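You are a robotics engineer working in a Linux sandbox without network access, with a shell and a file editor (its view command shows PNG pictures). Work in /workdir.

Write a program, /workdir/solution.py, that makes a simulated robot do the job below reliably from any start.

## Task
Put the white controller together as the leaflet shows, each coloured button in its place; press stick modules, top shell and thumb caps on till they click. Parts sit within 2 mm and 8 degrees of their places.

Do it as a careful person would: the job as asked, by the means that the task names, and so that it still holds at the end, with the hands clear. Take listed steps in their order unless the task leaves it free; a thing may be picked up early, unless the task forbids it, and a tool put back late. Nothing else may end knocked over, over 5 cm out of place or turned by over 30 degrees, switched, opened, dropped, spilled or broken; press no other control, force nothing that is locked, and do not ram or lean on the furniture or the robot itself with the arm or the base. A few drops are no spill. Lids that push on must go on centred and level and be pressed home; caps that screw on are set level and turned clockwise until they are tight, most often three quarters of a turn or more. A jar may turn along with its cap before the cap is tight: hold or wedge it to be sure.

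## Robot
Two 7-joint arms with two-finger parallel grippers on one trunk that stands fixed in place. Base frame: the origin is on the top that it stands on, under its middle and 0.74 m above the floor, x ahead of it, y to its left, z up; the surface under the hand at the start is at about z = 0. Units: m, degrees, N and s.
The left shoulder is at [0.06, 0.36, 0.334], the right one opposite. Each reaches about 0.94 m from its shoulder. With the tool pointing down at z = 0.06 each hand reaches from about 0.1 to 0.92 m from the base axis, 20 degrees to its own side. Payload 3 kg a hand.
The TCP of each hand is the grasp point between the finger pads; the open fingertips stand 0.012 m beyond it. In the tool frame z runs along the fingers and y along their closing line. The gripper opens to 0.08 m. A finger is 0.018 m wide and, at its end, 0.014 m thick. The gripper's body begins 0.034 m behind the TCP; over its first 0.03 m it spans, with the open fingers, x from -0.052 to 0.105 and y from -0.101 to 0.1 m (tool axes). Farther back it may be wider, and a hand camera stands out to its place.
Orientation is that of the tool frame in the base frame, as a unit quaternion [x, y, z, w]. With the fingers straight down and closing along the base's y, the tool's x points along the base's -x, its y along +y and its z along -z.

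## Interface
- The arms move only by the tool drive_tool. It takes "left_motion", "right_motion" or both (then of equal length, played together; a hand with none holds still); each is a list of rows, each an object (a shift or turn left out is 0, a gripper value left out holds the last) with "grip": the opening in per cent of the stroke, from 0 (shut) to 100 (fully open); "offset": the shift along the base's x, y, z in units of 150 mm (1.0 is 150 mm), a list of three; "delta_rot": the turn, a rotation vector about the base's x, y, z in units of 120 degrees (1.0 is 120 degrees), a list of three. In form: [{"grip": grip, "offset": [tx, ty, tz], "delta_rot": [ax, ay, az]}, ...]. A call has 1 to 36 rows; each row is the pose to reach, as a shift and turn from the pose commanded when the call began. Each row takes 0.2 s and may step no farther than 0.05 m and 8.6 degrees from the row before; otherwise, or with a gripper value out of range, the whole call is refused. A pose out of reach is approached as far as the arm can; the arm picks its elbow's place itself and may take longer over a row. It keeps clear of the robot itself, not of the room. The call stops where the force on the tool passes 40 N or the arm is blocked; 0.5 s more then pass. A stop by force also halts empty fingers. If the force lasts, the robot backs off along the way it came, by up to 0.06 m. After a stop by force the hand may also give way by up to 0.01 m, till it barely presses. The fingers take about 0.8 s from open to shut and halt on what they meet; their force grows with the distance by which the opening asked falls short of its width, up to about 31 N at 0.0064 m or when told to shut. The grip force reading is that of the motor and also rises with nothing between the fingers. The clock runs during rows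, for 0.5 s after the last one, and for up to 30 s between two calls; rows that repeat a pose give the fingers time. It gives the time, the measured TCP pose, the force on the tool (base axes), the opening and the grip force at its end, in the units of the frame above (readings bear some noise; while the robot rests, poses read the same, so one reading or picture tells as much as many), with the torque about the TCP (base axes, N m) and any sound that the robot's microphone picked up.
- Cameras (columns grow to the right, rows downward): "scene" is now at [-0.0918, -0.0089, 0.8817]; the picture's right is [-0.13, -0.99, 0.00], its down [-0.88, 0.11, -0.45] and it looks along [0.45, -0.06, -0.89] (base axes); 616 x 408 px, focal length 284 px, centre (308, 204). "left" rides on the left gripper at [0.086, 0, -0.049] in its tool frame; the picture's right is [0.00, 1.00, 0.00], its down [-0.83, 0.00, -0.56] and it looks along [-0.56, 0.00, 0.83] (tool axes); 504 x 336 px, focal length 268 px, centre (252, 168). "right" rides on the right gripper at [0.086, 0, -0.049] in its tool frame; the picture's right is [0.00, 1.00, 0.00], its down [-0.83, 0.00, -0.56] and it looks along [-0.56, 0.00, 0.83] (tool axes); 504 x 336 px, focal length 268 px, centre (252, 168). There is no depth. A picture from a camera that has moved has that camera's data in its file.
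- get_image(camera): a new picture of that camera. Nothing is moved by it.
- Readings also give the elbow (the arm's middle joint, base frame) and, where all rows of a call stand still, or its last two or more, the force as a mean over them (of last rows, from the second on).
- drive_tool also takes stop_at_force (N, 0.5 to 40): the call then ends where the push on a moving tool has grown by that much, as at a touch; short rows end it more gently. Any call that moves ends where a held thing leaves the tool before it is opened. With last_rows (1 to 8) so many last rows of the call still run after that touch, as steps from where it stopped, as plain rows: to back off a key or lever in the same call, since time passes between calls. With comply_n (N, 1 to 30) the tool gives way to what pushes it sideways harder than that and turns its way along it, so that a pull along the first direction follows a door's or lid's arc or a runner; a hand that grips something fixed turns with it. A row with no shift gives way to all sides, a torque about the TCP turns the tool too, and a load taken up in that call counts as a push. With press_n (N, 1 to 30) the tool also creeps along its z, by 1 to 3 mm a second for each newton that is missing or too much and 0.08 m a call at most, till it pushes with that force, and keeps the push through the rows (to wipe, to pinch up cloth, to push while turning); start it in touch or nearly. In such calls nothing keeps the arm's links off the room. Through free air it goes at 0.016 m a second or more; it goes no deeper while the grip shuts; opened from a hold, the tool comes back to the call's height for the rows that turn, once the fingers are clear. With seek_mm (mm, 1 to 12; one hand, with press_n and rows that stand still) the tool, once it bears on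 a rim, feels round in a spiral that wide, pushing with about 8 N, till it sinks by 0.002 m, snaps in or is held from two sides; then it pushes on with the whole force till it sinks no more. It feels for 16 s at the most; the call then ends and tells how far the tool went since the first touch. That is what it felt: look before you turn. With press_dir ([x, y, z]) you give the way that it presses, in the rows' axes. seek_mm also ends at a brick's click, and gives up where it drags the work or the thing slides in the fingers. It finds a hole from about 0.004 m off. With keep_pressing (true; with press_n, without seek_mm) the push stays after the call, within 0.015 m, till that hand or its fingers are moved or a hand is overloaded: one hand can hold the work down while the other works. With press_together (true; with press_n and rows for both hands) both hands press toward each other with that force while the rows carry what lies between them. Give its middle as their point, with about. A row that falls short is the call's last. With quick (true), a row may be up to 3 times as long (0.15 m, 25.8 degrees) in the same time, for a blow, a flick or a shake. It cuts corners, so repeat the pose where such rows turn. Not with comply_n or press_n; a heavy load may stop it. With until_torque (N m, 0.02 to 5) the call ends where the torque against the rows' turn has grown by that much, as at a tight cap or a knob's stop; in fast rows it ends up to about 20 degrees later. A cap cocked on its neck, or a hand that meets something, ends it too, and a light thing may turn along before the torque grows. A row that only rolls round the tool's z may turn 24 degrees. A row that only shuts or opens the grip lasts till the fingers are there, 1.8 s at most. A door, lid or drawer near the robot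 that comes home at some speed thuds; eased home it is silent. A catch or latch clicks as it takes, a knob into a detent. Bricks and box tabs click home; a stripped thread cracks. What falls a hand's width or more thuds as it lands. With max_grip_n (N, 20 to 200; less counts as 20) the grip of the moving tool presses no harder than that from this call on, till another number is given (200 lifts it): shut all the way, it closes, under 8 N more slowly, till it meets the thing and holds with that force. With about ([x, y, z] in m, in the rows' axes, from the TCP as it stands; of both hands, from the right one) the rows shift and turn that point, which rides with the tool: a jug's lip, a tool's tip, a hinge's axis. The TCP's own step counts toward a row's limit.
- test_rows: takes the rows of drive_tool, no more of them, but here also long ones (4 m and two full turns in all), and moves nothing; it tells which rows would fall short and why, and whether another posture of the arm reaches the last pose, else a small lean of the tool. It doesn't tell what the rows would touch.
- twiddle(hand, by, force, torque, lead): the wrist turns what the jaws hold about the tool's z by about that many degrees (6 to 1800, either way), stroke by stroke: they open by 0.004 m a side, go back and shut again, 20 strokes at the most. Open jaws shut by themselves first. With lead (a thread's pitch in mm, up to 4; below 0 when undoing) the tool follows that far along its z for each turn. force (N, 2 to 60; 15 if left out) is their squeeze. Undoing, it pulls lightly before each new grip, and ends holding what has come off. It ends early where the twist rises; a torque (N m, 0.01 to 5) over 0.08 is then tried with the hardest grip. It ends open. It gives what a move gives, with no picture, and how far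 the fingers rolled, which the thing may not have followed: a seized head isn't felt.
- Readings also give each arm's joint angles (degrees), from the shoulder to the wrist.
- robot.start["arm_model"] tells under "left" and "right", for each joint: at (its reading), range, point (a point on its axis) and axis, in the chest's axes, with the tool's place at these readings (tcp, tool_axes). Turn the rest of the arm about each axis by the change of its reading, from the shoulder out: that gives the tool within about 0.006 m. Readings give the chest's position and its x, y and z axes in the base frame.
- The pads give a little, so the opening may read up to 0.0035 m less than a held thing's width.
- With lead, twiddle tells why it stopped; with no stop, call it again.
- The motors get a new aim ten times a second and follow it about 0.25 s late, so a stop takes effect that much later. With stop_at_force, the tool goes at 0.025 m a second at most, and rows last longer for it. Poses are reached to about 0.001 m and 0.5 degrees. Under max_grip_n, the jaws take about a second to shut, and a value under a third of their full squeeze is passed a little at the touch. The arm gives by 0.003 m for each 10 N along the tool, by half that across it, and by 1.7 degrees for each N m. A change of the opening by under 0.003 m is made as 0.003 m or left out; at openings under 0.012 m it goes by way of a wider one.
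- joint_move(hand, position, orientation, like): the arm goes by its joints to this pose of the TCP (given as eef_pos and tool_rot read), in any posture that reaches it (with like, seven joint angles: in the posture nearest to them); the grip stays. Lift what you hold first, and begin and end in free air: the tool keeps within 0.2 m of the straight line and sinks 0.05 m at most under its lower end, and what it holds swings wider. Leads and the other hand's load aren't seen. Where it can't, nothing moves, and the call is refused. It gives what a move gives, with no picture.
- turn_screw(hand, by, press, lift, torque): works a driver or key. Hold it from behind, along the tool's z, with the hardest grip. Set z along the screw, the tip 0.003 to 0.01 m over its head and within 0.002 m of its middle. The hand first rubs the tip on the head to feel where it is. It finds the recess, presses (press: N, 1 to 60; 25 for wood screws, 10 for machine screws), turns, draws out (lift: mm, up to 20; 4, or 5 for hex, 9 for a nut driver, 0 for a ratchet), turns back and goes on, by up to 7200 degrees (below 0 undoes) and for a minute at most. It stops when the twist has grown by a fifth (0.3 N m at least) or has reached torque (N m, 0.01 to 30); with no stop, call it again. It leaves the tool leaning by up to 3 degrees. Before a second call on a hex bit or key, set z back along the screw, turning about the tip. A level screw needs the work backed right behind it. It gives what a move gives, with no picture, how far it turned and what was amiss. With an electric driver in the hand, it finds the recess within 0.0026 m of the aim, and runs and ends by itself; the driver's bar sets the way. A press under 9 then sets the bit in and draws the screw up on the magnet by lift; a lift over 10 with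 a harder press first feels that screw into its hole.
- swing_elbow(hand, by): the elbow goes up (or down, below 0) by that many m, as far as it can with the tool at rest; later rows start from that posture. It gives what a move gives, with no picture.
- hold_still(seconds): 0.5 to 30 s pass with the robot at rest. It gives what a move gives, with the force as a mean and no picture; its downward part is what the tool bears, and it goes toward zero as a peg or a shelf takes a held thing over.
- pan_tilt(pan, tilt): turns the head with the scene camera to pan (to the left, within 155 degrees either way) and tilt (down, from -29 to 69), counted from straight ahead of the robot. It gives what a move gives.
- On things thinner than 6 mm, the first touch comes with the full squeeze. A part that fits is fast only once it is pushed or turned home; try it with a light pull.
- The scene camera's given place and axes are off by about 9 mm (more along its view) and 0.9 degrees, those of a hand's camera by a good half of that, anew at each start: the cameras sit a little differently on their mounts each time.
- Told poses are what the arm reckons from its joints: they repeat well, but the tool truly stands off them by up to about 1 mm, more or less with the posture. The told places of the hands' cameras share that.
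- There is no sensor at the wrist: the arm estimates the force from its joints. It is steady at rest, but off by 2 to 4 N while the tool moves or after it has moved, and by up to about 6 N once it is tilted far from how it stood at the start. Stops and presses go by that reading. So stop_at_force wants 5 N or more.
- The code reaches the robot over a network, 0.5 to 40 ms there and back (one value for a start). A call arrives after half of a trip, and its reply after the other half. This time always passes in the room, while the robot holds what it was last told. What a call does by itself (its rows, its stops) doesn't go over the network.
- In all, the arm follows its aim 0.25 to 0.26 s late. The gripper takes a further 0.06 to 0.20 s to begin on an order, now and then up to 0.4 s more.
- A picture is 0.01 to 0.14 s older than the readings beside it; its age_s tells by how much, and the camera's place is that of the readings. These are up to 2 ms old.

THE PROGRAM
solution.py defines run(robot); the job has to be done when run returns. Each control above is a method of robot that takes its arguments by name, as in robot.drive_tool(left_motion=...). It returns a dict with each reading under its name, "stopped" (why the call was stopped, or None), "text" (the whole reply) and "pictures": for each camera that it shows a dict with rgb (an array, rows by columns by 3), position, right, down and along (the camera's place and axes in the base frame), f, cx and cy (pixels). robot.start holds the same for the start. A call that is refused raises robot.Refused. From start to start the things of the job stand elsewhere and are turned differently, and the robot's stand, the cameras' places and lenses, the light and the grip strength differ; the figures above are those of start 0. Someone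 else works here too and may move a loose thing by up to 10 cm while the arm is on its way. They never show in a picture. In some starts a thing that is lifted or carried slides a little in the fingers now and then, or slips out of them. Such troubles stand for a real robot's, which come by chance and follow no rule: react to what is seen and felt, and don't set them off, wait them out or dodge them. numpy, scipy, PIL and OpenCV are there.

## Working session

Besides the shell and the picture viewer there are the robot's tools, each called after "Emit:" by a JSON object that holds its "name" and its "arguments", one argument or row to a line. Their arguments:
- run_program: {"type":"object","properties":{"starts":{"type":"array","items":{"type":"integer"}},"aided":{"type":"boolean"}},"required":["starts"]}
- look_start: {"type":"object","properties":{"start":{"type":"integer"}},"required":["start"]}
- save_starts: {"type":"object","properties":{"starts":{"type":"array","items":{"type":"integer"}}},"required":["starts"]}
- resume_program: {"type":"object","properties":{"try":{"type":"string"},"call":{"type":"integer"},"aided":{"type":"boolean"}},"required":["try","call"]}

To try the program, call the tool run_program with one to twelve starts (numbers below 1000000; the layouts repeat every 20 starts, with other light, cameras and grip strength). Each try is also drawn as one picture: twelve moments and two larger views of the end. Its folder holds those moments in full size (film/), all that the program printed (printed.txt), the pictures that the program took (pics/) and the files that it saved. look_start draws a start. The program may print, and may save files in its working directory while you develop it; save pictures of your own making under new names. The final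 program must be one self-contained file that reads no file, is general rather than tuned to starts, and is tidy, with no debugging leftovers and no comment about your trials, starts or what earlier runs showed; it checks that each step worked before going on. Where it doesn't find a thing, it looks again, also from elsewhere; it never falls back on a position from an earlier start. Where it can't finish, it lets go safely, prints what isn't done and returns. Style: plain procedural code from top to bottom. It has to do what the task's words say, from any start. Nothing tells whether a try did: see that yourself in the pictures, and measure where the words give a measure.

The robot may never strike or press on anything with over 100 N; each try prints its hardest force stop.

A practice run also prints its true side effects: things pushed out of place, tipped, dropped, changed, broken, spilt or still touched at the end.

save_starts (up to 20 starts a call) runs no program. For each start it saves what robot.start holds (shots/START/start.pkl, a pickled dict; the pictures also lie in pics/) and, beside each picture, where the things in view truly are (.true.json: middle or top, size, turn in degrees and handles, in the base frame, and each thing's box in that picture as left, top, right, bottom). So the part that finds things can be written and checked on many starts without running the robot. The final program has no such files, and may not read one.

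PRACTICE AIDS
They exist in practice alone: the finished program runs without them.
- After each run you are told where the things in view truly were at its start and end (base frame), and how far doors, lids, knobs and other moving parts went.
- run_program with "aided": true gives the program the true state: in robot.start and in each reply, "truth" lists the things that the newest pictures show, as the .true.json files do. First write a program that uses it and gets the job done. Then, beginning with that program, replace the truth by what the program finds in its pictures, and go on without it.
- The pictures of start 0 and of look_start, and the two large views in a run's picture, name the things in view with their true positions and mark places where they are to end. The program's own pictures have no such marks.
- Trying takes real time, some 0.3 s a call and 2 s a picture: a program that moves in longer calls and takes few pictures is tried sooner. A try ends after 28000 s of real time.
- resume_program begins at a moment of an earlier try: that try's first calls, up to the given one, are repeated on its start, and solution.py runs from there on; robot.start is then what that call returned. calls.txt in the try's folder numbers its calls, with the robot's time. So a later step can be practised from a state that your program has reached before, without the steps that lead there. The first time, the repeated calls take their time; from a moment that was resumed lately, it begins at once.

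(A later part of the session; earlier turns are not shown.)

View /workdir/tmp/s138d.png

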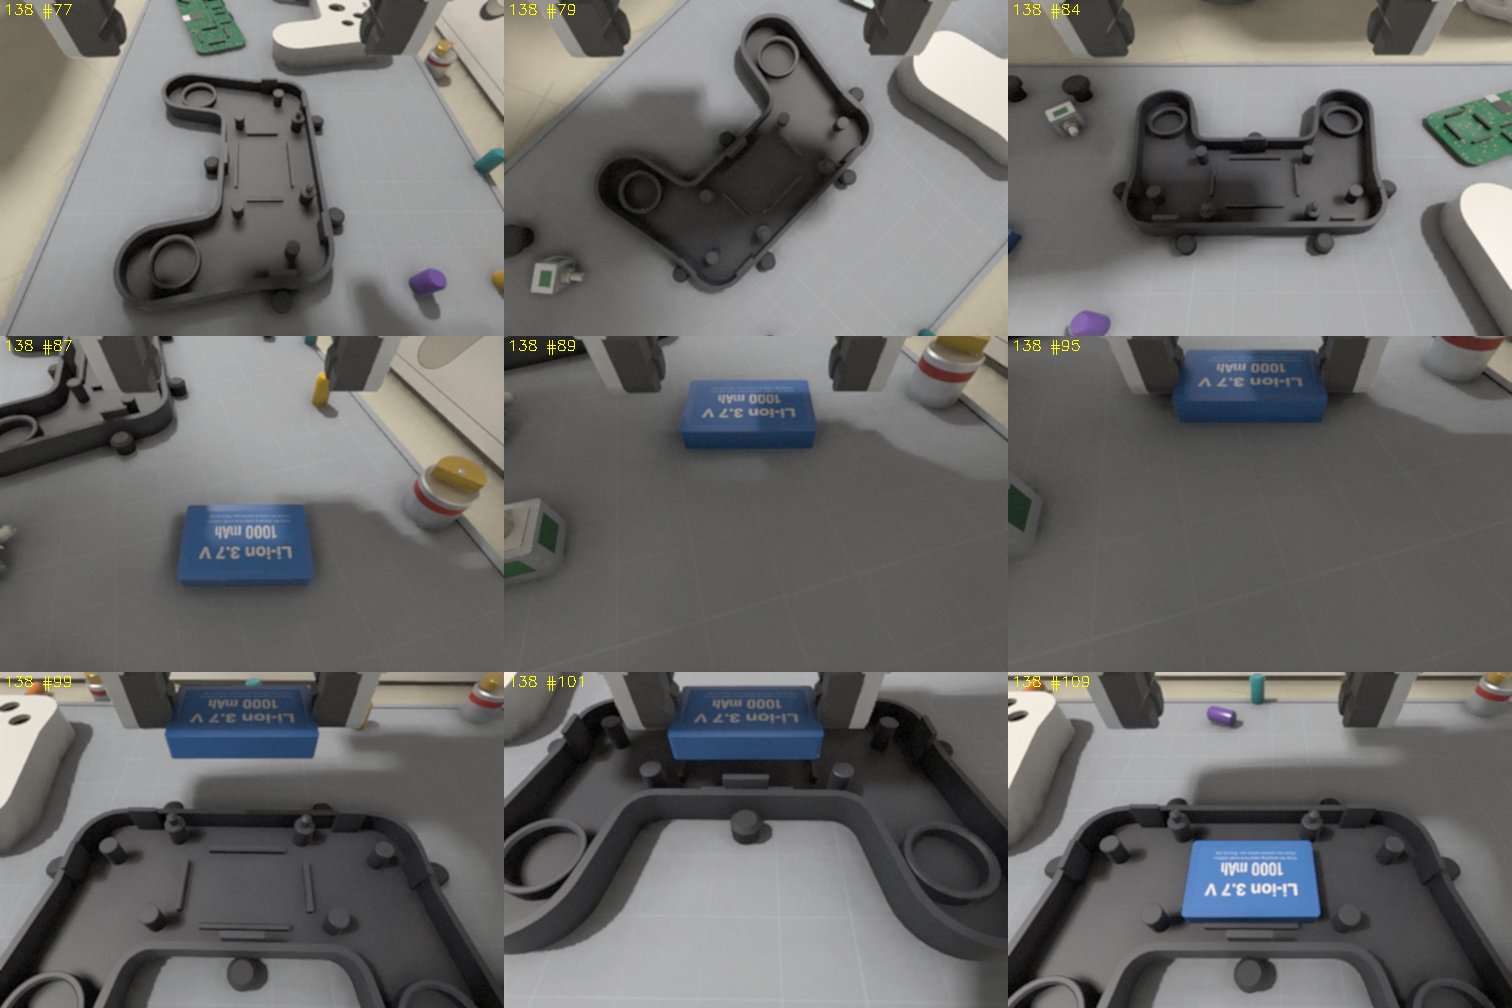

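```bash
cd /workdir && cmp solution.py runs/041_start139/solution.py && echo "same as last run" && python -c "import ast;ast.parse(open('solution.py').read());print('parses')"; grep -n -i "truth\|open(\|\.save\|imwrite\|pickle\|debug\|todo\|time\.sleep" solution.py | head; grep -n "^import\|^from\|print(" solution.py; wc -c runs/041_start13*/printed.txt | tail -11
```

```text
same as last run
parses
7:from contextlib import suppress
8:from functools import partial
9:from itertools import accumulate, permutations, product, takewhile
11:import cv2
12:import numpy as np
13:from numpy.linalg import inv, norm, pinv
14:from scipy import ndimage
15:from scipy.optimize import least_squares
16:from scipy.spatial import cKDTree
17:from scipy.spatial.transform import Rotation
1922:        print('Not finished:', reason, '- still to be put in:', left)
0 runs/041_start130/printed.txt
0 runs/041_start131/printed.txt
0 runs/041_start132/printed.txt
0 runs/041_start133/printed.txt
0 runs/041_start134/printed.txt
0 runs/041_start135/printed.txt
0 runs/041_start136/printed.txt
0 runs/041_start137/printed.txt
0 runs/041_start138/printed.txt
0 runs/041_start139/printed.txt
0 total
```

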